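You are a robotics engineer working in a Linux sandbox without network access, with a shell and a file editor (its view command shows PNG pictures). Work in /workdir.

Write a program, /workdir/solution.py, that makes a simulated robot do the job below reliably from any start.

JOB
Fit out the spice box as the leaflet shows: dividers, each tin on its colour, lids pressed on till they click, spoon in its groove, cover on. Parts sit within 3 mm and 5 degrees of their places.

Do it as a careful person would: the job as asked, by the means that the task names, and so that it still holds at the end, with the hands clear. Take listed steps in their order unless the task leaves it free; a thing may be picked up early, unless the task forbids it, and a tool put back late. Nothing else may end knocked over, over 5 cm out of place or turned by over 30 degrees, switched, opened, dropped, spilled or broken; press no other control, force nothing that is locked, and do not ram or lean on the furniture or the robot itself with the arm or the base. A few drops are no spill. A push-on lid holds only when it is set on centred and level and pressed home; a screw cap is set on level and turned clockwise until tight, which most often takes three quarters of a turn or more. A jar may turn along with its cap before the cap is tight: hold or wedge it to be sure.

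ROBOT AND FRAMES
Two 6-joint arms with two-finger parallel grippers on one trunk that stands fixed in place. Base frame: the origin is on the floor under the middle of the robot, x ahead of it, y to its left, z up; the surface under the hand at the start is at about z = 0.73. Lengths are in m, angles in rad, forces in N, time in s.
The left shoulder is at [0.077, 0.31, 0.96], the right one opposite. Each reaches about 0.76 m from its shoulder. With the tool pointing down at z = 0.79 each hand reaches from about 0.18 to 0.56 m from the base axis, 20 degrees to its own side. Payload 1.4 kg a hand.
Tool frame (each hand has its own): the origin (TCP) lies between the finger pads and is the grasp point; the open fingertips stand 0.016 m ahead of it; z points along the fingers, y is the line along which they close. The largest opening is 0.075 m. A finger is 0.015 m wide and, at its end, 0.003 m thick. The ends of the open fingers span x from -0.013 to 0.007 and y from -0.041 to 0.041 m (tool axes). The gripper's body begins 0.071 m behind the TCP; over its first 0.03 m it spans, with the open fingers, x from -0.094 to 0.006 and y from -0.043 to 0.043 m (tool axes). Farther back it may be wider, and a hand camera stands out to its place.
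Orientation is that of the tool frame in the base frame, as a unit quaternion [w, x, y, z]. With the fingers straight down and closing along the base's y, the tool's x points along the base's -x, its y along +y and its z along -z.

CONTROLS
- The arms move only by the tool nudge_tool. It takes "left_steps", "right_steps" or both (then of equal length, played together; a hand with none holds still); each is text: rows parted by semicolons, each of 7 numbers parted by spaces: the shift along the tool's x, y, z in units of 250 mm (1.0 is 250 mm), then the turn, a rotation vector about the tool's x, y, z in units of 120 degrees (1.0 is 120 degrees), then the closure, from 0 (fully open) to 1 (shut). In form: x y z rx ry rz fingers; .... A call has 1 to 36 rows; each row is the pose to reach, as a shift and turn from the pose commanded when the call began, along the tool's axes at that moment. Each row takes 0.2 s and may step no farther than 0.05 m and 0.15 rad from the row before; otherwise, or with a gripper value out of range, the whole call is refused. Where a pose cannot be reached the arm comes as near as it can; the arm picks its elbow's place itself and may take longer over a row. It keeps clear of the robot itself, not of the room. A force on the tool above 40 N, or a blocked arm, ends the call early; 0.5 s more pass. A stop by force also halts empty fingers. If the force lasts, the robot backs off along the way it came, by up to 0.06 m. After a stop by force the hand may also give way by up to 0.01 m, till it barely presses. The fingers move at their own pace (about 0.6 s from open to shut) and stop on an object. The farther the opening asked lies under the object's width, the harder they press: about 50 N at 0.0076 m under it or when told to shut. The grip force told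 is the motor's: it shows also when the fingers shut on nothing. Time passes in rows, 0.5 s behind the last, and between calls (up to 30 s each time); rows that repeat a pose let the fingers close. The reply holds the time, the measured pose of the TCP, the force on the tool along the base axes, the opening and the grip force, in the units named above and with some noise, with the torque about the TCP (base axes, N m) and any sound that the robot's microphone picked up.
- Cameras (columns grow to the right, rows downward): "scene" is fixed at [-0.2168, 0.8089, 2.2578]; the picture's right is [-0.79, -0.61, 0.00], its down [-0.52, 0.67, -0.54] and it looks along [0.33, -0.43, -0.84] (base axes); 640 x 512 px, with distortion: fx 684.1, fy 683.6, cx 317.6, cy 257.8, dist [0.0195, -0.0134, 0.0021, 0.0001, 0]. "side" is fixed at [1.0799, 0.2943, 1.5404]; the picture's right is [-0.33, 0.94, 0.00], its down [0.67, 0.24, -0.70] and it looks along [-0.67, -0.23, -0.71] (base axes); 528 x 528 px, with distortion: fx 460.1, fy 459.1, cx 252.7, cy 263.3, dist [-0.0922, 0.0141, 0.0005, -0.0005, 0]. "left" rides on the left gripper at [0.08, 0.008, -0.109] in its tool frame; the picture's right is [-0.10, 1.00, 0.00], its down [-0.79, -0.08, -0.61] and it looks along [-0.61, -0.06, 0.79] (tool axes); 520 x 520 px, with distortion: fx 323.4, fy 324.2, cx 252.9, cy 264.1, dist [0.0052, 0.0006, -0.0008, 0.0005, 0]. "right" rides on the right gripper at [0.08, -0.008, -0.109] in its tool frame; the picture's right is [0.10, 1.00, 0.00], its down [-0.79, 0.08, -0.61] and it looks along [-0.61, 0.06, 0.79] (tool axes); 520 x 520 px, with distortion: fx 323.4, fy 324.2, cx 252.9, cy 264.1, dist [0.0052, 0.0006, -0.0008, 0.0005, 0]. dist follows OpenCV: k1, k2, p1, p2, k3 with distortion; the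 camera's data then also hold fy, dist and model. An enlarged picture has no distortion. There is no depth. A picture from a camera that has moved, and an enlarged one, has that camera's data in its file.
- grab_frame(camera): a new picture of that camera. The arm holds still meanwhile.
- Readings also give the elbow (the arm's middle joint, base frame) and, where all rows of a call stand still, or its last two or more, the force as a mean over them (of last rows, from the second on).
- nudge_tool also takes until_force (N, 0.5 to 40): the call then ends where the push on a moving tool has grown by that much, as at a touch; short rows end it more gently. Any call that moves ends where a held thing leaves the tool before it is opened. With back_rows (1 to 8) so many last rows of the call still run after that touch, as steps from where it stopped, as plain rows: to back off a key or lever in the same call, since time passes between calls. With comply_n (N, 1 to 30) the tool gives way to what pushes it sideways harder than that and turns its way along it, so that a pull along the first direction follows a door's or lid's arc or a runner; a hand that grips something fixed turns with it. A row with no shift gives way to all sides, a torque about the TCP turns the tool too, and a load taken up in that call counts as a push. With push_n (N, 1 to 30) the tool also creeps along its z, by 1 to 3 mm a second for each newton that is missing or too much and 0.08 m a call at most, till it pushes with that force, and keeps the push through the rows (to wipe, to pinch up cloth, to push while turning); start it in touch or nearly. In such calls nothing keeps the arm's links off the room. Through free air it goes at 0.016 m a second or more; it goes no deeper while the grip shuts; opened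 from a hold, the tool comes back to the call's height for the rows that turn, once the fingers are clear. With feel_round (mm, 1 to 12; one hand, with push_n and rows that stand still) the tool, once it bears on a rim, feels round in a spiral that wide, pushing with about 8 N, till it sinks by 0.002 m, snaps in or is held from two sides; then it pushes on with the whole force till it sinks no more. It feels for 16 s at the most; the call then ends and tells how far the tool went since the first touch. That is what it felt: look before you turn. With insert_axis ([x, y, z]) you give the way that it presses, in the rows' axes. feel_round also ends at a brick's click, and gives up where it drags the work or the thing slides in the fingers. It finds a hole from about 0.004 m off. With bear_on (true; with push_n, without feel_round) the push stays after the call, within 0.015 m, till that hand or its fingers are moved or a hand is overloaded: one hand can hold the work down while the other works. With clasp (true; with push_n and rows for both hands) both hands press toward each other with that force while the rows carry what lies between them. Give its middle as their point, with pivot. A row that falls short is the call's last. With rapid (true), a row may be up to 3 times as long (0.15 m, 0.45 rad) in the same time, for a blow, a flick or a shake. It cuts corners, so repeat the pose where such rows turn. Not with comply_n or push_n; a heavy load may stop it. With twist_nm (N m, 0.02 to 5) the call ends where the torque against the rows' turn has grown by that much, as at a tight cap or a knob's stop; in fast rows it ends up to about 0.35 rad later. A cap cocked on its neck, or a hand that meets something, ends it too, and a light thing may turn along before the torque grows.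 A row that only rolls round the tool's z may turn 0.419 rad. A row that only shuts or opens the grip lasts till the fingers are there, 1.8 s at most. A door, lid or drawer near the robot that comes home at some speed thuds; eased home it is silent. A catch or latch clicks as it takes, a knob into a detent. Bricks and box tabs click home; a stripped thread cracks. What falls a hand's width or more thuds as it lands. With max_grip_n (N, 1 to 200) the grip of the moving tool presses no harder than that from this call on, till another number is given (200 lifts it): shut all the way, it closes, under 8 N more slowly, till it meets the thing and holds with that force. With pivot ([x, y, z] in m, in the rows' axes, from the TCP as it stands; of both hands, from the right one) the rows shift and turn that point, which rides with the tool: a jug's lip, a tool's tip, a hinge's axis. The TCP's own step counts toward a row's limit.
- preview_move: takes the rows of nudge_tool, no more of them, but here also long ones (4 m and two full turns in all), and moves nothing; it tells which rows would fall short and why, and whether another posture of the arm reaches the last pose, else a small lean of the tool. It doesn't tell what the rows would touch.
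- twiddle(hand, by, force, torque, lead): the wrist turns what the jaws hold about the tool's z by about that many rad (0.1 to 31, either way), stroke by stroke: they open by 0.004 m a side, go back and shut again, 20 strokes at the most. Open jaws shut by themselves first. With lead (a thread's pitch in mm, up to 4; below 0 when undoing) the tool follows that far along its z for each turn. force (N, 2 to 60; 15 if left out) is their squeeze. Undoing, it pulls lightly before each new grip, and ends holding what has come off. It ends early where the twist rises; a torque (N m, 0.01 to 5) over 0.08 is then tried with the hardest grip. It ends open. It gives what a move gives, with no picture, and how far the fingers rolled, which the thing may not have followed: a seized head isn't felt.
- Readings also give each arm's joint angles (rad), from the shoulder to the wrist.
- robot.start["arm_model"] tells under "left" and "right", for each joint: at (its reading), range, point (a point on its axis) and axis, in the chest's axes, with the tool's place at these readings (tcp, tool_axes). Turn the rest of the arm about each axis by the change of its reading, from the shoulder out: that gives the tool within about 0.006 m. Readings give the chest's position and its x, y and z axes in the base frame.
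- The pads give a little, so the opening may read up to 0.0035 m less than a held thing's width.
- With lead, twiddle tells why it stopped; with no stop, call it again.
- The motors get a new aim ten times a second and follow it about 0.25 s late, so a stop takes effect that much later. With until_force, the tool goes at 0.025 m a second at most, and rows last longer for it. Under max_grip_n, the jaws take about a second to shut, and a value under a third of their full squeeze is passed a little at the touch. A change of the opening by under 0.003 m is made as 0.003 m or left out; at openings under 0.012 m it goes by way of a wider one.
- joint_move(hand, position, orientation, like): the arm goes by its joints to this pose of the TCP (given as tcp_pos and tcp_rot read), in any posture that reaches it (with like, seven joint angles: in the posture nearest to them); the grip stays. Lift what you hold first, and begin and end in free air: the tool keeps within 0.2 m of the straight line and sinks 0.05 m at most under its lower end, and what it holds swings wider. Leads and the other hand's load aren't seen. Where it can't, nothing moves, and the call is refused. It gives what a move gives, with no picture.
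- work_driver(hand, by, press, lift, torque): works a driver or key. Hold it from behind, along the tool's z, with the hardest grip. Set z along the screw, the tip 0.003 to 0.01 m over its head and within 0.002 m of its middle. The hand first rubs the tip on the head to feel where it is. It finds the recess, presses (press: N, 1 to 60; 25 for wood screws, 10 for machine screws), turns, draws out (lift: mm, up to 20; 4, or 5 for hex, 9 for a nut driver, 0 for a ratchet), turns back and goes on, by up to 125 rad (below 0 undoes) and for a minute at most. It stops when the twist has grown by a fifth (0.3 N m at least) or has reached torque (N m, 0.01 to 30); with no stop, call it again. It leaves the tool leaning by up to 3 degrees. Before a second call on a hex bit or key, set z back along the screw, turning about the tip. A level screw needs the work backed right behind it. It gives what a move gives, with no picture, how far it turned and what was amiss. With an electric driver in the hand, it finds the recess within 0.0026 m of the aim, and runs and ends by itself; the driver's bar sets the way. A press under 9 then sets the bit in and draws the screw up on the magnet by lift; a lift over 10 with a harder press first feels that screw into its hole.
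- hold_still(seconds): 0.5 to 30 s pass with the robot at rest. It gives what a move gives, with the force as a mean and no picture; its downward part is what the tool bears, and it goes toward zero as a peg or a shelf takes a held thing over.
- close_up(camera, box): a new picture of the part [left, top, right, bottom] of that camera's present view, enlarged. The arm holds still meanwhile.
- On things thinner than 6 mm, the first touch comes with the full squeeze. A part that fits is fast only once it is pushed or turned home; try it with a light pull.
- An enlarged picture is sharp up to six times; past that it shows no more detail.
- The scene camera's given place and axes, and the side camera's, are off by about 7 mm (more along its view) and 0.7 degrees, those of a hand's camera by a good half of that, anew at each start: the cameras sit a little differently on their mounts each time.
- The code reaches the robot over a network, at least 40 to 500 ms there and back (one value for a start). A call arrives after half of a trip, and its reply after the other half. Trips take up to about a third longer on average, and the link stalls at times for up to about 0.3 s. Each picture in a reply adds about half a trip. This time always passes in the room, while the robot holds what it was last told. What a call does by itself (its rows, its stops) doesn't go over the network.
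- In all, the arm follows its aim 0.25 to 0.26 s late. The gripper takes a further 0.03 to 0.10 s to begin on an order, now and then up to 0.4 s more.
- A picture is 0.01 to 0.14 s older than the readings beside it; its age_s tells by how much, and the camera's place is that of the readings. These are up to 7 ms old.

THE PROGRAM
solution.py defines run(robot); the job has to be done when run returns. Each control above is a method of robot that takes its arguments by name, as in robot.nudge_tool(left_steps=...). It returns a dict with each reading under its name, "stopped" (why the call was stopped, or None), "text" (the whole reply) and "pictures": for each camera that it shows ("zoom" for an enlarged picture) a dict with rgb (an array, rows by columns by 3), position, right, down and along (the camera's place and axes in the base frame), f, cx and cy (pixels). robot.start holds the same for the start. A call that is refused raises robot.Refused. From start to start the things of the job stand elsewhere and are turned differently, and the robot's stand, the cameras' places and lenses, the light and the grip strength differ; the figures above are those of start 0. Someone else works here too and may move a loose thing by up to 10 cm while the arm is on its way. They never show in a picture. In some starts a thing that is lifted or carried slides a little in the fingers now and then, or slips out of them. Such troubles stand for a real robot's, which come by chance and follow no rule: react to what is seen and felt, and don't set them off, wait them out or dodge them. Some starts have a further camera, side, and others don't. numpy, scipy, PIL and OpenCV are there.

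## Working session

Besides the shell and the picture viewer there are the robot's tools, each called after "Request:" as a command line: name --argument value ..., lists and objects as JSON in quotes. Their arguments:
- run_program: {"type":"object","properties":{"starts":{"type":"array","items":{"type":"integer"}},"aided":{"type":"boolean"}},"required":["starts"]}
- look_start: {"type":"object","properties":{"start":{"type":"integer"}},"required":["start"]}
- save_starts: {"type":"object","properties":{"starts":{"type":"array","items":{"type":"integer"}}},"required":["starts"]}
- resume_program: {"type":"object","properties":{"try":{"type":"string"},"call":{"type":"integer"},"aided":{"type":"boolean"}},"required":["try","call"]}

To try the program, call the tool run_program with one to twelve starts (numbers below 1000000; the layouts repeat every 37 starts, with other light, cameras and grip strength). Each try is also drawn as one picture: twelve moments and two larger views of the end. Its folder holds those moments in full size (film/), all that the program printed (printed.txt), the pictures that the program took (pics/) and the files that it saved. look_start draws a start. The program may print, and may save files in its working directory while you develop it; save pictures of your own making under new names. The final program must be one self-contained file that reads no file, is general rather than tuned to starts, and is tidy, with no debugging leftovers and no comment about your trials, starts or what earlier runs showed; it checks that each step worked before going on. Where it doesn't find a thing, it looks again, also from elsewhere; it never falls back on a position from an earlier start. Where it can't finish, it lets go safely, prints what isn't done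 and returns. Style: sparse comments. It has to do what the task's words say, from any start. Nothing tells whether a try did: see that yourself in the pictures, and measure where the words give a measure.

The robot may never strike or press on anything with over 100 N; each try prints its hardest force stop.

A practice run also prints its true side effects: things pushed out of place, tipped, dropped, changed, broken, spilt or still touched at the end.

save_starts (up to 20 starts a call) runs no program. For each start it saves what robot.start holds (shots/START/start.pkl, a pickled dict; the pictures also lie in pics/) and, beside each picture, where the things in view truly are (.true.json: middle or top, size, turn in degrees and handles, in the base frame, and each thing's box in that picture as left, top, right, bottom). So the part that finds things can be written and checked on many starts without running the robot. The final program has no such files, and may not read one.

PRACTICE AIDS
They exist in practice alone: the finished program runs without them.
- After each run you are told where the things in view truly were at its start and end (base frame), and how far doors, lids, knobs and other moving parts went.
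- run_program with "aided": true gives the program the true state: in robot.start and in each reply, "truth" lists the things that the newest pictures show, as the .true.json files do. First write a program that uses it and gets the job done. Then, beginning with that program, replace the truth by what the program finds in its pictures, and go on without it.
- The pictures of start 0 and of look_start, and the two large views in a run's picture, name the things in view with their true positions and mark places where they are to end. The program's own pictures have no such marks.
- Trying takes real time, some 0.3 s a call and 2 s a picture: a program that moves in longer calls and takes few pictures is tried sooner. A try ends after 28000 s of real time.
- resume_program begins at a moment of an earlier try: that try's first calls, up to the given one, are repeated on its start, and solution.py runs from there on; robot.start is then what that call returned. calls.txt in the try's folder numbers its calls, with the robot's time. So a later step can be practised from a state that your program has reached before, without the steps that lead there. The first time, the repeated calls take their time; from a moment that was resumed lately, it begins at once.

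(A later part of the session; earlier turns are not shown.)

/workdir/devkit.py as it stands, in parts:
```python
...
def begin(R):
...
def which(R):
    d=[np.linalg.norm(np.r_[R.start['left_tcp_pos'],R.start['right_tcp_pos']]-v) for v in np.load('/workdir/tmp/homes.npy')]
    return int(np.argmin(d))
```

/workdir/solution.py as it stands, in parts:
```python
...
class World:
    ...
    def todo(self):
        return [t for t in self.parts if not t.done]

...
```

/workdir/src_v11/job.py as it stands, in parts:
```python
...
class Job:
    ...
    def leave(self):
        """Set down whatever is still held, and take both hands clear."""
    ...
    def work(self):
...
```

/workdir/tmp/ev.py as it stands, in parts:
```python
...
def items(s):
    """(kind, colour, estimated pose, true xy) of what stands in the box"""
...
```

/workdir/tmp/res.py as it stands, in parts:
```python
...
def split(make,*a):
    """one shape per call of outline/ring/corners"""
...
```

Request:
run_program --starts '[166,167,168,169,170,171,172,173,174,175,176,177]'

```text
start 166: the program ran to its end; ended at 1604 s after 795 calls; force stops 0; side effects: none; picture: runs/068_start166/film.png
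truly, at the start (base frame, m): spice box middle [0.558, 0.104, 0.749], turned -7.0 degrees; long divider middle [0.437, 0.368, 0.749], turned -82.0 degrees; short divider middle [0.403, 0.363, 0.749], turned -82.0 degrees; short divider middle [0.37, 0.358, 0.749], turned -82.0 degrees; cardamom tin middle [0.482, -0.186, 0.751], turned -145.0 degrees; ginger tin middle [0.349, -0.06, 0.751], turned -154.0 degrees; cinnamon tin middle [0.35, -0.367, 0.751], turned -166.0 degrees; cloves tin middle [0.754, -0.285, 0.751], turned -26.0 degrees; pepper tin middle [0.387, -0.197, 0.751], turned 170.0 degrees; fennel tin middle [0.428, -0.282, 0.751], turned 25.0 degrees; steel spice spoon middle [0.379, 0.191, 0.733], turned 57.0 degrees; spice box cover middle [0.606, 0.411, 0.768], turned 1.0 degrees; tin lid middle [0.564, -0.055, 0.742], turned 166.0 degrees; tin lid middle [0.646, -0.284, 0.742], turned 75.0 degrees; tin lid middle [0.564, -0.354, 0.742], turned 16.0 degrees; tin lid middle [0.469, -0.042, 0.742], turned 161.0 degrees
truly, at the end (base frame, m): spice box middle [0.531, 0.117, 0.749], turned -2.0 degrees; long divider middle [0.531, 0.136, 0.753], turned 178.0 degrees; short divider middle [0.562, 0.134, 0.753], turned -92.0 degrees; short divider middle [0.502, 0.137, 0.753], turned -92.0 degrees; cardamom tin middle [0.473, 0.169, 0.761], turned -118.0 degrees; ginger tin middle [0.532, 0.166, 0.761], turned -98.0 degrees; cinnamon tin middle [0.593, 0.164, 0.761], turned -117.0 degrees; cloves tin middle [0.471, 0.108, 0.761], turned 15.0 degrees; pepper tin middle [0.531, 0.107, 0.761], turned -156.0 degrees; fennel tin middle [0.591, 0.103, 0.761], turned 58.0 degrees; steel spice spoon middle [0.529, 0.057, 0.763], turned -2.0 degrees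; spice box cover middle [0.53, 0.116, 0.798], turned -2.0 degrees; tin lid middle [0.532, 0.166, 0.787], turned -105.0 degrees; tin lid middle [0.531, 0.107, 0.787], turned 150.0 degrees; tin lid middle [0.471, 0.108, 0.787], turned 89.0 degrees; tin lid middle [0.473, 0.169, 0.787], turned -170.0 degrees
The spice box is fitted out and covered.

start 167: the program ran to its end; ended at 1166 s after 603 calls; force stops 0; side effects: none; picture: runs/068_start167/film.png
truly, at the start (base frame, m): spice box middle [0.371, 0.101, 0.749], turned -82.0 degrees; long divider middle [0.279, 0.337, 0.749], turned -101.0 degrees; short divider middle [0.245, 0.344, 0.749], turned -101.0 degrees; short divider middle [0.212, 0.35, 0.749], turned -101.0 degrees; cardamom tin middle [0.296, -0.149, 0.751], turned -56.0 degrees; ginger tin middle [0.327, -0.067, 0.751], turned -35.0 degrees; cinnamon tin middle [0.315, -0.234, 0.751], turned 0.0 degrees; cloves tin middle [0.592, -0.352, 0.751], turned -50.0 degrees; pepper tin middle [0.204, -0.184, 0.751], turned 14.0 degrees; fennel tin middle [0.395, -0.182, 0.751], turned -168.0 degrees; steel spice spoon middle [0.233, -0.07, 0.733], turned -94.0 degrees; spice box cover middle [0.427, 0.398, 0.768], turned -86.0 degrees; tin lid middle [0.409, -0.105, 0.742], turned -104.0 degrees; tin lid middle [0.224, -0.274, 0.742], turned 32.0 degrees; tin lid middle [0.357, -0.348, 0.742], turned -13.0 degrees; tin lid middle [0.506, -0.068, 0.742], turned 19.0 degrees
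truly, at the end (base frame, m): spice box middle [0.37, 0.101, 0.749], turned -82.0 degrees; long divider middle [0.388, 0.104, 0.753], turned 98.0 degrees; short divider middle [0.392, 0.074, 0.753], turned -172.0 degrees; short divider middle [0.384, 0.134, 0.753], turned -172.0 degrees; cardamom tin middle [0.409, 0.166, 0.761], turned -16.0 degrees; cinnamon tin middle [0.427, 0.048, 0.761], turned 51.0 degrees; cloves tin middle [0.35, 0.16, 0.761], turned 2.0 degrees; pepper tin middle [0.359, 0.1, 0.761], turned 143.0 degrees; fennel tin middle [0.367, 0.041, 0.761], turned -134.0 degrees; steel spice spoon middle [0.31, 0.093, 0.763], turned -82.0 degrees; spice box cover middle [0.369, 0.102, 0.798], turned -82.0 degrees; tin lid middle [0.427, 0.048, 0.787], turned 100.0 degrees; tin lid middle [0.367, 0.041, 0.787], turned 146.0 degrees; tin lid middle [0.35, 0.16, 0.787], turned 41.0 degrees; tin lid middle [0.359, 0.1, 0.787], turned -77.0 degrees; tin lid middle [0.418, 0.108, 0.787], turned 169.0 degrees
The spice box is fitted out and covered.

start 168: the program ran to its end; ended at 1541 s after 810 calls; force stops 0; side effects: none; picture: runs/068_start168/film.png
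truly, at the start (base frame, m): spice box middle [0.506, 0.155, 0.749], turned -91.0 degrees; long divider middle [0.391, 0.382, 0.749], turned -93.0 degrees; short divider middle [0.357, 0.384, 0.749], turned -93.0 degrees; short divider middle [0.323, 0.385, 0.749], turned -93.0 degrees; cardamom tin middle [0.318, -0.088, 0.751], turned -104.0 degrees; ginger tin middle [0.317, -0.001, 0.751], turned -17.0 degrees; cinnamon tin middle [0.452, -0.295, 0.751], turned -97.0 degrees; cloves tin middle [0.433, -0.007, 0.751], turned 99.0 degrees; pepper tin middle [0.335, -0.19, 0.751], turned 141.0 degrees; fennel tin middle [0.582, -0.208, 0.751], turned -174.0 degrees; steel spice spoon middle [0.279, 0.247, 0.739], turned 26.0 degrees; spice box cover middle [0.532, 0.443, 0.768], turned -97.0 degrees; tin lid middle [0.462, -0.217, 0.742], turned -44.0 degrees; tin lid middle [0.712, -0.168, 0.742], turned 162.0 degrees; tin lid middle [0.437, -0.084, 0.742], turned -93.0 degrees; tin lid middle [0.532, -0.022, 0.742], turned 114.0 degrees
truly, at the end (base frame, m): spice box middle [0.506, 0.156, 0.749], turned -91.0 degrees; long divider middle [0.525, 0.155, 0.753], turned -91.0 degrees; short divider middle [0.524, 0.125, 0.753], turned 179.0 degrees; short divider middle [0.525, 0.185, 0.753], turned 179.0 degrees; cardamom tin middle [0.555, 0.215, 0.761], turned -91.0 degrees; ginger tin middle [0.554, 0.155, 0.761], turned -6.0 degrees; cinnamon tin middle [0.554, 0.095, 0.761], turned -56.0 degrees; cloves tin middle [0.495, 0.217, 0.761], turned 96.0 degrees; pepper tin middle [0.493, 0.156, 0.761], turned -159.0 degrees; fennel tin middle [0.494, 0.096, 0.761], turned -144.0 degrees; steel spice spoon middle [0.444, 0.156, 0.763], turned -91.0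 degrees; spice box cover middle [0.505, 0.155, 0.798], turned 89.0 degrees; tin lid middle [0.494, 0.096, 0.787], turned 119.0 degrees; tin lid middle [0.554, 0.095, 0.787], turned -143.0 degrees; tin lid middle [0.495, 0.217, 0.787], turned -64.0 degrees; tin lid middle [0.493, 0.156, 0.787], turned 129.0 degrees
The spice box is fitted out and covered.

start 169: the program ran to its end; ended at 1182 s after 637 calls; force stops 0; side effects: none; picture: runs/068_start169/film.png
truly, at the start (base frame, m): spice box middle [0.387, 0.134, 0.749], turned -147.0 degrees; long divider middle [0.296, 0.368, 0.749], turned -71.0 degrees; short divider middle [0.264, 0.357, 0.749], turned -71.0 degrees; short divider middle [0.232, 0.345, 0.749], turned -71.0 degrees; cardamom tin middle [0.576, -0.128, 0.751], turned 27.0 degrees; ginger tin middle [0.289, -0.287, 0.751], turned -28.0 degrees; cinnamon tin middle [0.21, -0.099, 0.751], turned -126.0 degrees; cloves tin middle [0.469, -0.275, 0.751], turned -110.0 degrees; pepper tin middle [0.368, -0.335, 0.751], turned -112.0 degrees; fennel tin middle [0.197, 0.03, 0.751], turned -59.0 degrees; steel spice spoon middle [0.213, 0.185, 0.744], turned -92.0 degrees; spice box cover middle [0.463, 0.481, 0.768], turned -13.0 degrees; tin lid middle [0.31, -0.088, 0.742], turned -92.0 degrees; tin lid middle [0.41, -0.192, 0.742], turned -168.0 degrees; tin lid middle [0.207, -0.32, 0.742], turned 179.0 degrees; tin lid middle [0.392, -0.085, 0.742], turned 172.0 degrees
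truly, at the end (base frame, m): spice box middle [0.387, 0.134, 0.749], turned -147.0 degrees; long divider middle [0.397, 0.119, 0.753], turned 33.0 degrees; short divider middle [0.372, 0.103, 0.753], turned -57.0 degrees; short divider middle [0.422, 0.135, 0.753], turned -57.0 degrees; cardamom tin middle [0.463, 0.128, 0.761], turned 87.0 degrees; ginger tin middle [0.412, 0.094, 0.761], turned 105.0 degrees; cinnamon tin middle [0.363, 0.061, 0.761], turned -109.0 degrees; pepper tin middle [0.379, 0.144, 0.761], turned -33.0 degrees; fennel tin middle [0.33, 0.112, 0.761], turned -8.0 degrees; steel spice spoon middle [0.354, 0.185, 0.763], turned -147.0 degrees; spice box cover middle [0.387, 0.135, 0.798], turned -147.0 degrees; tin lid middle [0.43, 0.177, 0.787], turned -43.0 degrees; tin lid middle [0.33, 0.112, 0.787], turned -14.0 degrees; tin lid middle [0.412, 0.094, 0.787], turned 2.0 degrees; tin lid middle [0.463, 0.128, 0.787], turned -169.0 degrees; tin lid middle [0.379, 0.144, 0.787], turned 3.0 degrees
The spice box is fitted out and covered.

start 170: the program ran to its end; ended at 1464 s after 709 calls; force stops 0; side effects: none; picture: runs/068_start170/film.png
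truly, at the start (base frame, m): spice box middle [0.427, 0.14, 0.749], turned -90.0 degrees; long divider middle [0.312, 0.359, 0.749], turned -87.0 degrees; short divider middle [0.278, 0.358, 0.749], turned -87.0 degrees; short divider middle [0.245, 0.356, 0.749], turned -87.0 degrees; cardamom tin middle [0.283, 0.0, 0.751], turned -89.0 degrees; ginger tin middle [0.554, 0.107, 0.751], turned 87.0 degrees; cinnamon tin middle [0.286, -0.317, 0.751], turned -79.0 degrees; cloves tin middle [0.535, -0.212, 0.751], turned 85.0 degrees; pepper tin middle [0.275, -0.128, 0.751], turned 87.0 degrees; fennel tin middle [0.397, -0.058, 0.751], turned -36.0 degrees; steel spice spoon middle [0.263, 0.232, 0.733], turned 169.0 degrees; spice box cover middle [0.473, 0.459, 0.768], turned -96.0 degrees; tin lid middle [0.368, -0.147, 0.742], turned 57.0 degrees; tin lid middle [0.5, -0.125, 0.742], turned -13.0 degrees; tin lid middle [0.45, -0.215, 0.742], turned -79.0 degrees; tin lid middle [0.499, -0.022, 0.742], turned -12.0 degrees
truly, at the end (base frame, m): spice box middle [0.427, 0.14, 0.749], turned -90.0 degrees; long divider middle [0.445, 0.14, 0.753], turned 90.0 degrees; short divider middle [0.445, 0.11, 0.753], turned 180.0 degrees; short divider middle [0.445, 0.17, 0.753], turned 180.0 degrees; cardamom tin middle [0.475, 0.201, 0.761], turned 3.0 degrees; ginger tin middle [0.474, 0.14, 0.761], turned 88.0 degrees; cinnamon tin middle [0.473, 0.081, 0.761], turned -36.0 degrees; cloves tin middle [0.414, 0.2, 0.761], turned 115.0 degrees; pepper tin middle [0.414, 0.14, 0.761], turned 132.0 degrees; steel spice spoon middle [0.367, 0.141, 0.763], turned -90.0 degrees; spice box cover middle [0.426, 0.141, 0.798], turned -90.0 degrees; tin lid middle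 [0.416, 0.082, 0.787], turned -49.0 degrees; tin lid middle [0.475, 0.201, 0.787], turned 7.0 degrees; tin lid middle [0.414, 0.2, 0.787], turned -155.0 degrees; tin lid middle [0.414, 0.14, 0.787], turned 166.0 degrees; divider rack middle [0.28, 0.358, 0.737], turned -87.0 degrees
The spice box is fitted out and covered.

start 171: the program ran to its end; ended at 1689 s after 900 calls; force stops 1, the hardest at 40 N; side effects: none; picture: runs/068_start171/film.png
truly, at the start (base frame, m): spice box middle [0.498, 0.08, 0.749], turned 88.0 degrees; long divider middle [0.434, 0.36, 0.749], turned -88.0 degrees; short divider middle [0.4, 0.359, 0.749], turned -88.0 degrees; short divider middle [0.366, 0.357, 0.749], turned -88.0 degrees; cardamom tin middle [0.351, -0.349, 0.751], turned -56.0 degrees; ginger tin middle [0.439, -0.205, 0.751], turned -7.0 degrees; cinnamon tin middle [0.368, -0.236, 0.751], turned 7.0 degrees; cloves tin middle [0.524, -0.265, 0.751], turned 50.0 degrees; pepper tin middle [0.493, -0.341, 0.751], turned 10.0 degrees; fennel tin middle [0.438, -0.083, 0.751], turned -87.0 degrees; steel spice spoon middle [0.362, -0.061, 0.733], turned -84.0 degrees; spice box cover middle [0.565, 0.368, 0.768], turned 89.0 degrees; tin lid middle [0.571, -0.071, 0.742], turned 18.0 degrees; tin lid middle [0.658, 0.043, 0.742], turned 86.0 degrees; tin lid middle [0.791, -0.277, 0.742], turned 33.0 degrees; tin lid middle [0.669, -0.027, 0.742], turned 91.0 degrees
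truly, at the end (base frame, m): spice box middle [0.498, 0.08, 0.749], turned 88.0 degrees; long divider middle [0.481, 0.081, 0.753], turned 88.0 degrees; short divider middle [0.481, 0.111, 0.753], turned 178.0 degrees; short divider middle [0.48, 0.051, 0.753], turned 178.0 degrees; cardamom tin middle [0.448, 0.022, 0.761], turned 4.0 degrees; ginger tin middle [0.45, 0.083, 0.761], turned 19.0 degrees; cinnamon tin middle [0.452, 0.144, 0.761], turned 7.0 degrees; cloves tin middle [0.508, 0.02, 0.761], turned 92.0 degrees; pepper tin middle [0.511, 0.081, 0.761], turned 54.0 degrees; fennel tin middle [0.514, 0.141, 0.761], turned -82.0 degrees; steel spice spoon middle [0.559, 0.078, 0.763], turned 88.0 degrees; spice box cover middle [0.499, 0.079, 0.798], turned 88.0 degrees; tin lid middle [0.45, 0.083, 0.787], turned 31.0 degrees; tin lid middle [0.452, 0.144, 0.787], turned 83.0 degrees; tin lid middle [0.508, 0.02, 0.787], turned 92.0 degrees; tin lid middle [0.514, 0.141, 0.787], turned 104.0 degrees
The spice box is fitted out and covered.

start 172: the program ran to its end; ended at 1215 s after 702 calls; force stops 0; side effects: none; picture: runs/068_start172/film.png
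truly, at the start (base frame, m): spice box middle [0.46, 0.073, 0.749], turned -84.0 degrees; long divider middle [0.31, 0.327, 0.749], turned -88.0 degrees; short divider middle [0.276, 0.326, 0.749], turned -88.0 degrees; short divider middle [0.242, 0.325, 0.749], turned -88.0 degrees; cardamom tin middle [0.307, -0.057, 0.751], turned 89.0 degrees; ginger tin middle [0.229, -0.006, 0.751], turned 126.0 degrees; cinnamon tin middle [0.29, -0.332, 0.751], turned 70.0 degrees; cloves tin middle [0.659, -0.15, 0.751], turned 30.0 degrees; pepper tin middle [0.266, -0.204, 0.751], turned -47.0 degrees; fennel tin middle [0.409, -0.385, 0.751], turned -170.0 degrees; steel spice spoon middle [0.271, 0.18, 0.733], turned -141.0 degrees; spice box cover middle [0.477, 0.315, 0.768], turned 98.0 degrees; tin lid middle [0.434, -0.182, 0.742], turned 163.0 degrees; tin lid middle [0.378, -0.095, 0.742], turned 154.0 degrees; tin lid middle [0.351, -0.255, 0.742], turned 13.0 degrees; tin lid middle [0.49, -0.092, 0.742], turned 129.0 degrees
truly, at the end (base frame, m): spice box middle [0.46, 0.073, 0.749], turned -84.0 degrees; long divider middle [0.478, 0.075, 0.753], turned 95.0 degrees; short divider middle [0.481, 0.045, 0.753], turned -174.0 degrees; short divider middle [0.475, 0.105, 0.753], turned -174.0 degrees; cardamom tin middle [0.502, 0.137, 0.761], turned 111.0 degrees; ginger tin middle [0.507, 0.077, 0.761], turned 177.0 degrees; cinnamon tin middle [0.512, 0.019, 0.761], turned -179.0 degrees; cloves tin middle [0.442, 0.132, 0.761], turned 65.0 degrees; pepper tin middle [0.447, 0.072, 0.761], turned -72.0 degrees; fennel tin middle [0.453, 0.011, 0.761], turned -24.0 degrees; steel spice spoon middle [0.4, 0.067, 0.763], turned -84.0 degrees; spice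 box cover middle [0.459, 0.074, 0.798], turned -84.0 degrees; tin lid middle [0.447, 0.072, 0.787], turned -160.0 degrees; tin lid middle [0.502, 0.137, 0.787], turned 173.0 degrees; tin lid middle [0.453, 0.011, 0.787], turned 155.0 degrees; tin lid middle [0.507, 0.077, 0.787], turned 150.0 degrees
The spice box is fitted out and covered.

start 173: the program ran to its end; ended at 1196 s after 621 calls; force stops 0; side effects: none; picture: runs/068_start173/film.png
truly, at the start (base frame, m): spice box middle [0.355, 0.135, 0.749], turned -90.0 degrees; long divider middle [0.281, 0.343, 0.749], turned -105.0 degrees; short divider middle [0.248, 0.351, 0.749], turned -105.0 degrees; short divider middle [0.215, 0.36, 0.749], turned -105.0 degrees; cardamom tin middle [0.393, -0.219, 0.751], turned 113.0 degrees; ginger tin middle [0.208, 0.034, 0.751], turned -69.0 degrees; cinnamon tin middle [0.266, -0.196, 0.751], turned 2.0 degrees; cloves tin middle [0.292, -0.042, 0.751], turned 101.0 degrees; pepper tin middle [0.211, -0.095, 0.751], turned -50.0 degrees; fennel tin middle [0.317, -0.3, 0.751], turned 100.0 degrees; steel spice spoon middle [0.21, 0.189, 0.744], turned -68.0 degrees; spice box cover middle [0.423, 0.381, 0.768], turned -83.0 degrees; tin lid middle [0.48, -0.186, 0.742], turned -7.0 degrees; tin lid middle [0.697, -0.091, 0.742], turned 67.0 degrees; tin lid middle [0.391, -0.131, 0.742], turned 37.0 degrees; tin lid middle [0.511, -0.087, 0.742], turned -85.0 degrees
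truly, at the end (base frame, m): spice box middle [0.355, 0.135, 0.749], turned -90.0 degrees; long divider middle [0.374, 0.136, 0.753], turned 90.0 degrees; short divider middle [0.373, 0.106, 0.753], turned -180.0 degrees; short divider middle [0.373, 0.166, 0.753], turned 180.0 degrees; cardamom tin middle [0.404, 0.195, 0.761], turned -156.0 degrees; ginger tin middle [0.403, 0.137, 0.761], turned -38.0 degrees; cinnamon tin middle [0.403, 0.075, 0.761], turned -16.0 degrees; cloves tin middle [0.343, 0.196, 0.761], turned 116.0 degrees; pepper tin middle [0.344, 0.136, 0.761], turned -16.0 degrees; fennel tin middle [0.344, 0.077, 0.761], turned 152.0 degrees; steel spice spoon middle [0.295, 0.136, 0.763], turned -90.0 degrees; spice box cover middle [0.354, 0.136, 0.798], turned -90.0 degrees; tin lid middle [0.344, 0.077, 0.787], turned -82.0 degrees; tin lid middle [0.404, 0.195, 0.787], turned 67.0 degrees; tin lid middle [0.403, 0.075, 0.787], turned -69.0 degrees; tin lid middle [0.344, 0.136, 0.787], turned -8.0 degrees
The spice box is fitted out and covered.

start 174: the program ran to its end; ended at 1386 s after 693 calls; force stops 0; side effects: none; picture: runs/068_start174/film.png
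truly, at the start (base frame, m): spice box middle [0.415, 0.149, 0.749], turned -76.0 degrees; long divider middle [0.295, 0.374, 0.749], turned -87.0 degrees; short divider middle [0.261, 0.372, 0.749], turned -87.0 degrees; short divider middle [0.227, 0.37, 0.749], turned -87.0 degrees; cardamom tin middle [0.43, -0.299, 0.751], turned -168.0 degrees; ginger tin middle [0.229, 0.263, 0.751], turned 83.0 degrees; cinnamon tin middle [0.217, -0.252, 0.751], turned -142.0 degrees; cloves tin middle [0.255, -0.028, 0.751], turned -101.0 degrees; pepper tin middle [0.262, -0.146, 0.751], turned -46.0 degrees; fennel tin middle [0.338, -0.335, 0.751], turned 73.0 degrees; steel spice spoon middle [0.255, 0.111, 0.735], turned 100.0 degrees; spice box cover middle [0.433, 0.422, 0.768], turned -86.0 degrees; tin lid middle [0.348, -0.019, 0.742], turned 19.0 degrees; tin lid middle [0.641, -0.181, 0.742], turned -98.0 degrees; tin lid middle [0.347, -0.151, 0.742], turned 170.0 degrees; tin lid middle [0.569, -0.207, 0.742], turned 82.0 degrees
truly, at the end (base frame, m): spice box middle [0.415, 0.149, 0.749], turned -76.0 degrees; long divider middle [0.433, 0.153, 0.753], turned 104.0 degrees; short divider middle [0.44, 0.124, 0.753], turned -166.0 degrees; short divider middle [0.425, 0.182, 0.753], turned -166.0 degrees; cardamom tin middle [0.446, 0.219, 0.761], turned -95.0 degrees; ginger tin middle [0.461, 0.16, 0.761], turned 143.0 degrees; cinnamon tin middle [0.477, 0.102, 0.761], turned -20.0 degrees; cloves tin middle [0.388, 0.205, 0.761], turned -72.0 degrees; pepper tin middle [0.404, 0.147, 0.761], turned -61.0 degrees; fennel tin middle [0.418, 0.089, 0.761], turned 133.0 degrees; steel spice spoon middle [0.356, 0.134, 0.763], turned -76.0 degrees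; spice box cover middle [0.414, 0.149, 0.798], turned -76.0 degrees; tin lid middle [0.446, 0.219, 0.787], turned 49.0 degrees; tin lid middle [0.388, 0.205, 0.787], turned -24.0 degrees; tin lid middle [0.418, 0.089, 0.787], turned -175.0 degrees; tin lid middle [0.477, 0.102, 0.787], turned 35.0 degrees
The spice box is fitted out and covered.

start 175: the program ran to its end; ended at 1431 s after 719 calls; force stops 0; side effects: none; picture: runs/068_start175/film.png
truly, at the start (base frame, m): spice box middle [0.477, 0.14, 0.749], turned -90.0 degrees; long divider middle [0.372, 0.391, 0.749], turned -78.0 degrees; short divider middle [0.339, 0.384, 0.749], turned -78.0 degrees; short divider middle [0.306, 0.378, 0.749], turned -78.0 degrees; cardamom tin middle [0.485, -0.155, 0.751], turned 144.0 degrees; ginger tin middle [0.605, 0.064, 0.751], turned -177.0 degrees; cinnamon tin middle [0.505, -0.316, 0.751], turned 173.0 degrees; cloves tin middle [0.575, -0.334, 0.751], turned -11.0 degrees; pepper tin middle [0.424, -0.033, 0.751], turned 91.0 degrees; fennel tin middle [0.398, -0.235, 0.751], turned 58.0 degrees; steel spice spoon middle [0.291, 0.246, 0.733], turned 66.0 degrees; spice box cover middle [0.522, 0.409, 0.768], turned -88.0 degrees; tin lid middle [0.501, -0.075, 0.742], turned -79.0 degrees; tin lid middle [0.328, 0.026, 0.742], turned -113.0 degrees; tin lid middle [0.589, -0.05, 0.742], turned 128.0 degrees; tin lid middle [0.705, -0.105, 0.742], turned 125.0 degrees
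truly, at the end (base frame, m): spice box middle [0.477, 0.14, 0.749], turned -90.0 degrees; long divider middle [0.495, 0.14, 0.753], turned 90.0 degrees; short divider middle [0.495, 0.11, 0.753], turned 180.0 degrees; short divider middle [0.495, 0.17, 0.753], turned 180.0 degrees; cardamom tin middle [0.525, 0.2, 0.761], turned 154.0 degrees; ginger tin middle [0.525, 0.139, 0.761], turned -161.0 degrees; cinnamon tin middle [0.525, 0.08, 0.761], turned -153.0 degrees; cloves tin middle [0.466, 0.2, 0.761], turned 35.0 degrees; pepper tin middle [0.466, 0.14, 0.761], turned 139.0 degrees; fennel tin middle [0.465, 0.08, 0.761], turned 87.0 degrees; steel spice spoon middle [0.416, 0.14, 0.763], turned -90.0 degrees; spice box cover middle [0.476, 0.141, 0.798], turned -90.0 degrees; tin lid middle [0.525, 0.139, 0.787], turned -47.0 degrees; tin lid middle [0.466, 0.2, 0.787], turned -82.0 degrees; tin lid middle [0.466, 0.14, 0.787], turned 172.0 degrees; tin lid middle [0.525, 0.08, 0.787], turned -53.0 degrees
The spice box is fitted out and covered.

start 176: the program ran to its end; ended at 1288 s after 746 calls; force stops 0; side effects: none; picture: runs/068_start176/film.png
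truly, at the start (base frame, m): spice box middle [0.358, 0.148, 0.749], turned -87.0 degrees; long divider middle [0.276, 0.411, 0.749], turned -103.0 degrees; short divider middle [0.243, 0.418, 0.749], turned -103.0 degrees; short divider middle [0.209, 0.426, 0.749], turned -103.0 degrees; cardamom tin middle [0.332, -0.132, 0.751], turned -85.0 degrees; ginger tin middle [0.207, 0.035, 0.751], turned 82.0 degrees; cinnamon tin middle [0.202, -0.282, 0.751], turned 170.0 degrees; cloves tin middle [0.214, -0.053, 0.751], turned -76.0 degrees; pepper tin middle [0.331, -0.045, 0.751], turned 165.0 degrees; fennel tin middle [0.291, -0.255, 0.751], turned -85.0 degrees; steel spice spoon middle [0.526, 0.165, 0.733], turned 91.0 degrees; spice box cover middle [0.422, 0.388, 0.768], turned -87.0 degrees; tin lid middle [0.512, -0.252, 0.742], turned 45.0 degrees; tin lid middle [0.407, -0.15, 0.742], turned -100.0 degrees; tin lid middle [0.24, -0.183, 0.742], turned -165.0 degrees; tin lid middle [0.65, -0.106, 0.742], turned -62.0 degrees
truly, at the end (base frame, m): spice box middle [0.358, 0.148, 0.749], turned -87.0 degrees; long divider middle [0.377, 0.15, 0.753], turned 93.0 degrees; short divider middle [0.379, 0.12, 0.753], turned -177.0 degrees; short divider middle [0.375, 0.18, 0.753], turned -177.0 degrees; cardamom tin middle [0.404, 0.211, 0.761], turned -39.0 degrees; ginger tin middle [0.407, 0.151, 0.761], turned 131.0 degrees; cinnamon tin middle [0.409, 0.092, 0.761], turned 83.0 degrees; cloves tin middle [0.343, 0.208, 0.761], turned -68.0 degrees; pepper tin middle [0.346, 0.148, 0.761], turned -150.0 degrees; fennel tin middle [0.352, 0.088, 0.761], turned -87.0 degrees; steel spice spoon middle [0.299, 0.146, 0.763], turned -86.0 degrees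; spice box cover middle [0.357, 0.149, 0.798], turned -87.0 degrees; tin lid middle [0.346, 0.148, 0.787], turned 106.0 degrees; tin lid middle [0.409, 0.092, 0.787], turned -84.0 degrees; tin lid middle [0.352, 0.088, 0.787], turned 59.0 degrees; tin lid middle [0.343, 0.208, 0.787], turned 0.0 degrees
The spice box is fitted out and covered.

start 177: the program ran to its end; ended at 1322 s after 676 calls; force stops 0; side effects: none; picture: runs/068_start177/film.png
truly, at the start (base frame, m): spice box middle [0.448, 0.15, 0.749], turned -94.0 degrees; long divider middle [0.319, 0.403, 0.749], turned -94.0 degrees; short divider middle [0.285, 0.405, 0.749], turned -94.0 degrees; short divider middle [0.251, 0.407, 0.749], turned -94.0 degrees; cardamom tin middle [0.456, -0.127, 0.751], turned 35.0 degrees; ginger tin middle [0.257, -0.038, 0.751], turned -76.0 degrees; cinnamon tin middle [0.331, -0.306, 0.751], turned -175.0 degrees; cloves tin middle [0.333, -0.141, 0.751], turned -51.0 degrees; pepper tin middle [0.299, -0.224, 0.751], turned -32.0 degrees; fennel tin middle [0.255, 0.032, 0.751], turned 96.0 degrees; steel spice spoon middle [0.272, 0.241, 0.733], turned -28.0 degrees; spice box cover middle [0.477, 0.432, 0.768], turned -92.0 degrees; tin lid middle [0.363, -0.054, 0.742], turned 91.0 degrees; tin lid middle [0.246, -0.146, 0.742], turned -5.0 degrees; tin lid middle [0.431, -0.252, 0.742], turned -96.0 degrees; tin lid middle [0.471, -0.042, 0.742], turned 79.0 degrees
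truly, at the end (base frame, m): spice box middle [0.448, 0.15, 0.749], turned -94.0 degrees; long divider middle [0.467, 0.149, 0.753], turned 86.0 degrees; short divider middle [0.464, 0.119, 0.753], turned 176.0 degrees; short divider middle [0.469, 0.179, 0.753], turned 176.0 degrees; cardamom tin middle [0.501, 0.207, 0.761], turned 135.0 degrees; ginger tin middle [0.498, 0.148, 0.761], turned -20.0 degrees; cinnamon tin middle [0.492, 0.087, 0.761], turned -135.0 degrees; cloves tin middle [0.441, 0.212, 0.761], turned -38.0 degrees; pepper tin middle [0.438, 0.152, 0.761], turned 41.0 degrees; fennel tin middle [0.431, 0.091, 0.761], turned 107.0 degrees; steel spice spoon middle [0.387, 0.155, 0.763], turned -94.0 degrees; spice box cover middle [0.447, 0.151, 0.798], turned -94.0 degrees; tin lid middle [0.441, 0.212, 0.787], turned 147.0 degrees; tin lid middle [0.431, 0.091, 0.787], turned -99.0 degrees; tin lid middle [0.498, 0.148, 0.787], turned -14.0 degrees; tin lid middle [0.492, 0.087, 0.787], turned 18.0 degrees
The spice box is fitted out and covered.
```

```bash
cd /workdir && cat > tmp/v068.py <<'E'
import numpy as np
D={
166:((531,117,-2),[(473,169),(532,166),(593,164),(471,108),(531,107),(591,103)],(529,57,-2),(530,116)),
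167:((370,101,-82),[(409,166),(418,108),(427,48),(350,160),(359,100),(367,41)],(310,93,-82),(369,102)),
168:((506,156,-91),[(555,215),(554,155),(554,95),(495,217),(493,156),(494,96)],(444,156,-91),(505,155)),
169:((387,134,-147),[(463,128),(412,94),(363,61),(430,177),(379,144),(330,112)],(354,185,-147),(387,135)),
170:((427,140,-90),[(475,201),(474,140),(473,81),(414,200),(414,140),(416,82)],(367,141,-90),(426,141)),
171:((498,80,88),[(448,22),(450,83),(452,144),(508,20),(511,81),(514,141)],(559,78,88),(499,79)),
172:((460,73,-84),[(502,137),(507,77),(512,19),(442,132),(447,72),(453,11)],(400,67,-84),(459,74)),
173:((355,135,-90),[(404,195),(403,137),(403,75),(343,196),(344,136),(344,77)],(295,136,-90),(354,136)),
174:((415,149,-76),[(446,219),(461,160),(477,102),(388,205),(404,147),(418,89)],(356,134,-76),(414,149)),
175:((477,140,-90),[(525,200),(525,139),(525,80),(466,200),(466,140),(465,80)],(416,140,-90),(476,141)),
176:((358,148,-87),[(404,211),(407,151),(409,92),(343,208),(346,148),(352,88)],(299,146,-86),(357,149)),
177:((448,150,-94),[(501,207),(498,148),(492,87),(441,212),(438,152),(431,91)],(387,155,-94),(447,151)),
}
exec(open('tmp/v062.py').read().split('}\n')[1].split('for k,(b,t,s,c) in D.items():\n    a=np.radians(b[2]);R=np.array([[np.cos(a),-np.sin(a)],[np.sin(a),np.cos(a)]])\n    print(k,[None if q is None else tuple')[0])
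E
./py tmp/v068.py; ls runs/068_start171; grep -n -i 'stop\|force' runs/068_start171/calls.txt | head; sed -n 1,5p runs/068_start171/calls.txt
```

```text
166 [1.7, 1.0, 0.9, 0.7, 1.8, 0.5] spoon 0.7 0 cover 1.4
167 [1.2, 0.4, 0.9, 1.2, 0.9, 1.1] spoon 0.5 0 cover 1.4
168 [0.3, 0.3, 0.8, 0.9, 1.3, 0.8] spoon 1.6 0 cover 1.4
169 [1.9, 1.4, 0.2, 1.0, 1.6, 0.9] spoon 0.1 0 cover 1.0
170 [1.0, 1.2, 2.5, 1.2, 1.2, 2.1] spoon 1.2 0 cover 1.4
171 [0.4, 1.3, 2.4, 0.5, 1.9, 2.6] spoon 0.3 0 cover 1.4
172 [0.8, 1.4, 2.3, 0.6, 1.3, 1.9] spoon 0.5 0 cover 1.4
173 [0.8, 2.0, 0.2, 1.0, 1.2, 2.1] spoon 1.2 0 cover 1.4
174 [1.3, 1.1, 0.8, 1.3, 0.9, 1.1] spoon 0.3 0 cover 1.0
175 [0.2, 1.0, 0.2, 0.8, 0.8, 0.2] spoon 0.2 0 cover 1.4
176 [1.1, 0.9, 1.4, 0.7, 0.7, 2.6] spoon 2.0 1 cover 1.4
177 [0.9, 2.3, 0.2, 1.4, 2.1, 1.1] spoon 0.9 0 cover 1.4
calls.txt
film
film.png
pics
printed.txt
solution.py
1 0.2 s grab_frame
2 0.8 s grab_frame
3 2.5 s nudge_tool
4 6.0 s nudge_tool
5 6.2 s grab_frame
```

View /workdir/runs/068_start171/film.png

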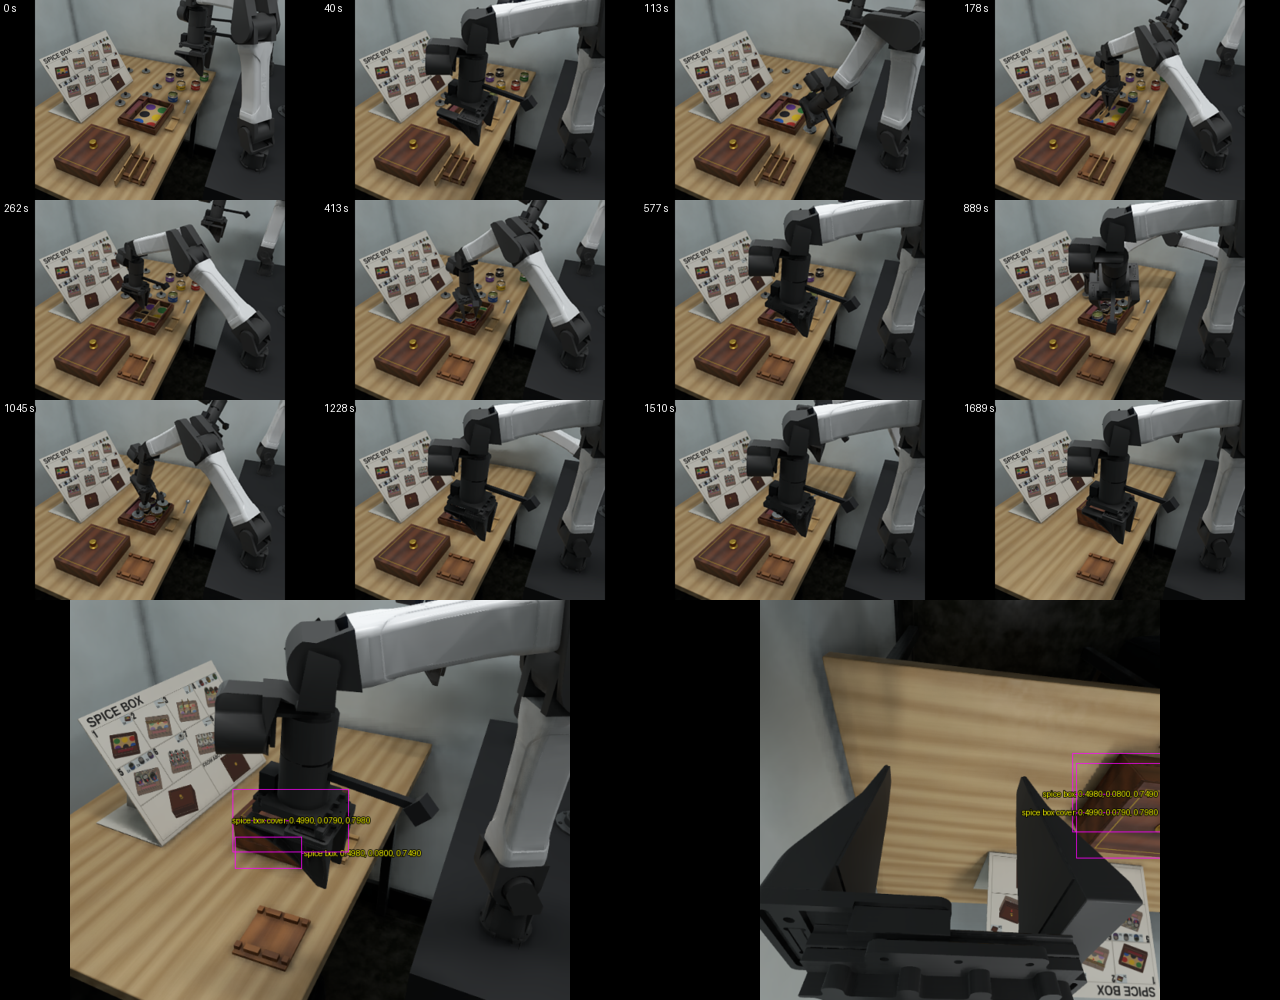

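```bash
cd /workdir && cat > tmp/pipe171.py <<'E'
import sys; sys.path.insert(0,'/workdir')
import devkit
from devkit import *
from job import *
@harness
def run(R):
    if which(R)==171%37: devkit.checkpoint=lambda *a: None
    J=begin(R)
    try: J.work()
    except Trouble as t: print('STOPPED',t)
    J.leave()
    print('left:',[t.name for t in J.world.todo()])
E
cp tmp/pipe171.py solution.py; du -sh runs ck; df -h . | tail -1
```

```text
29G	runs
2.9G	ck
/dev/vda        252G   35G   47G  43% /
```

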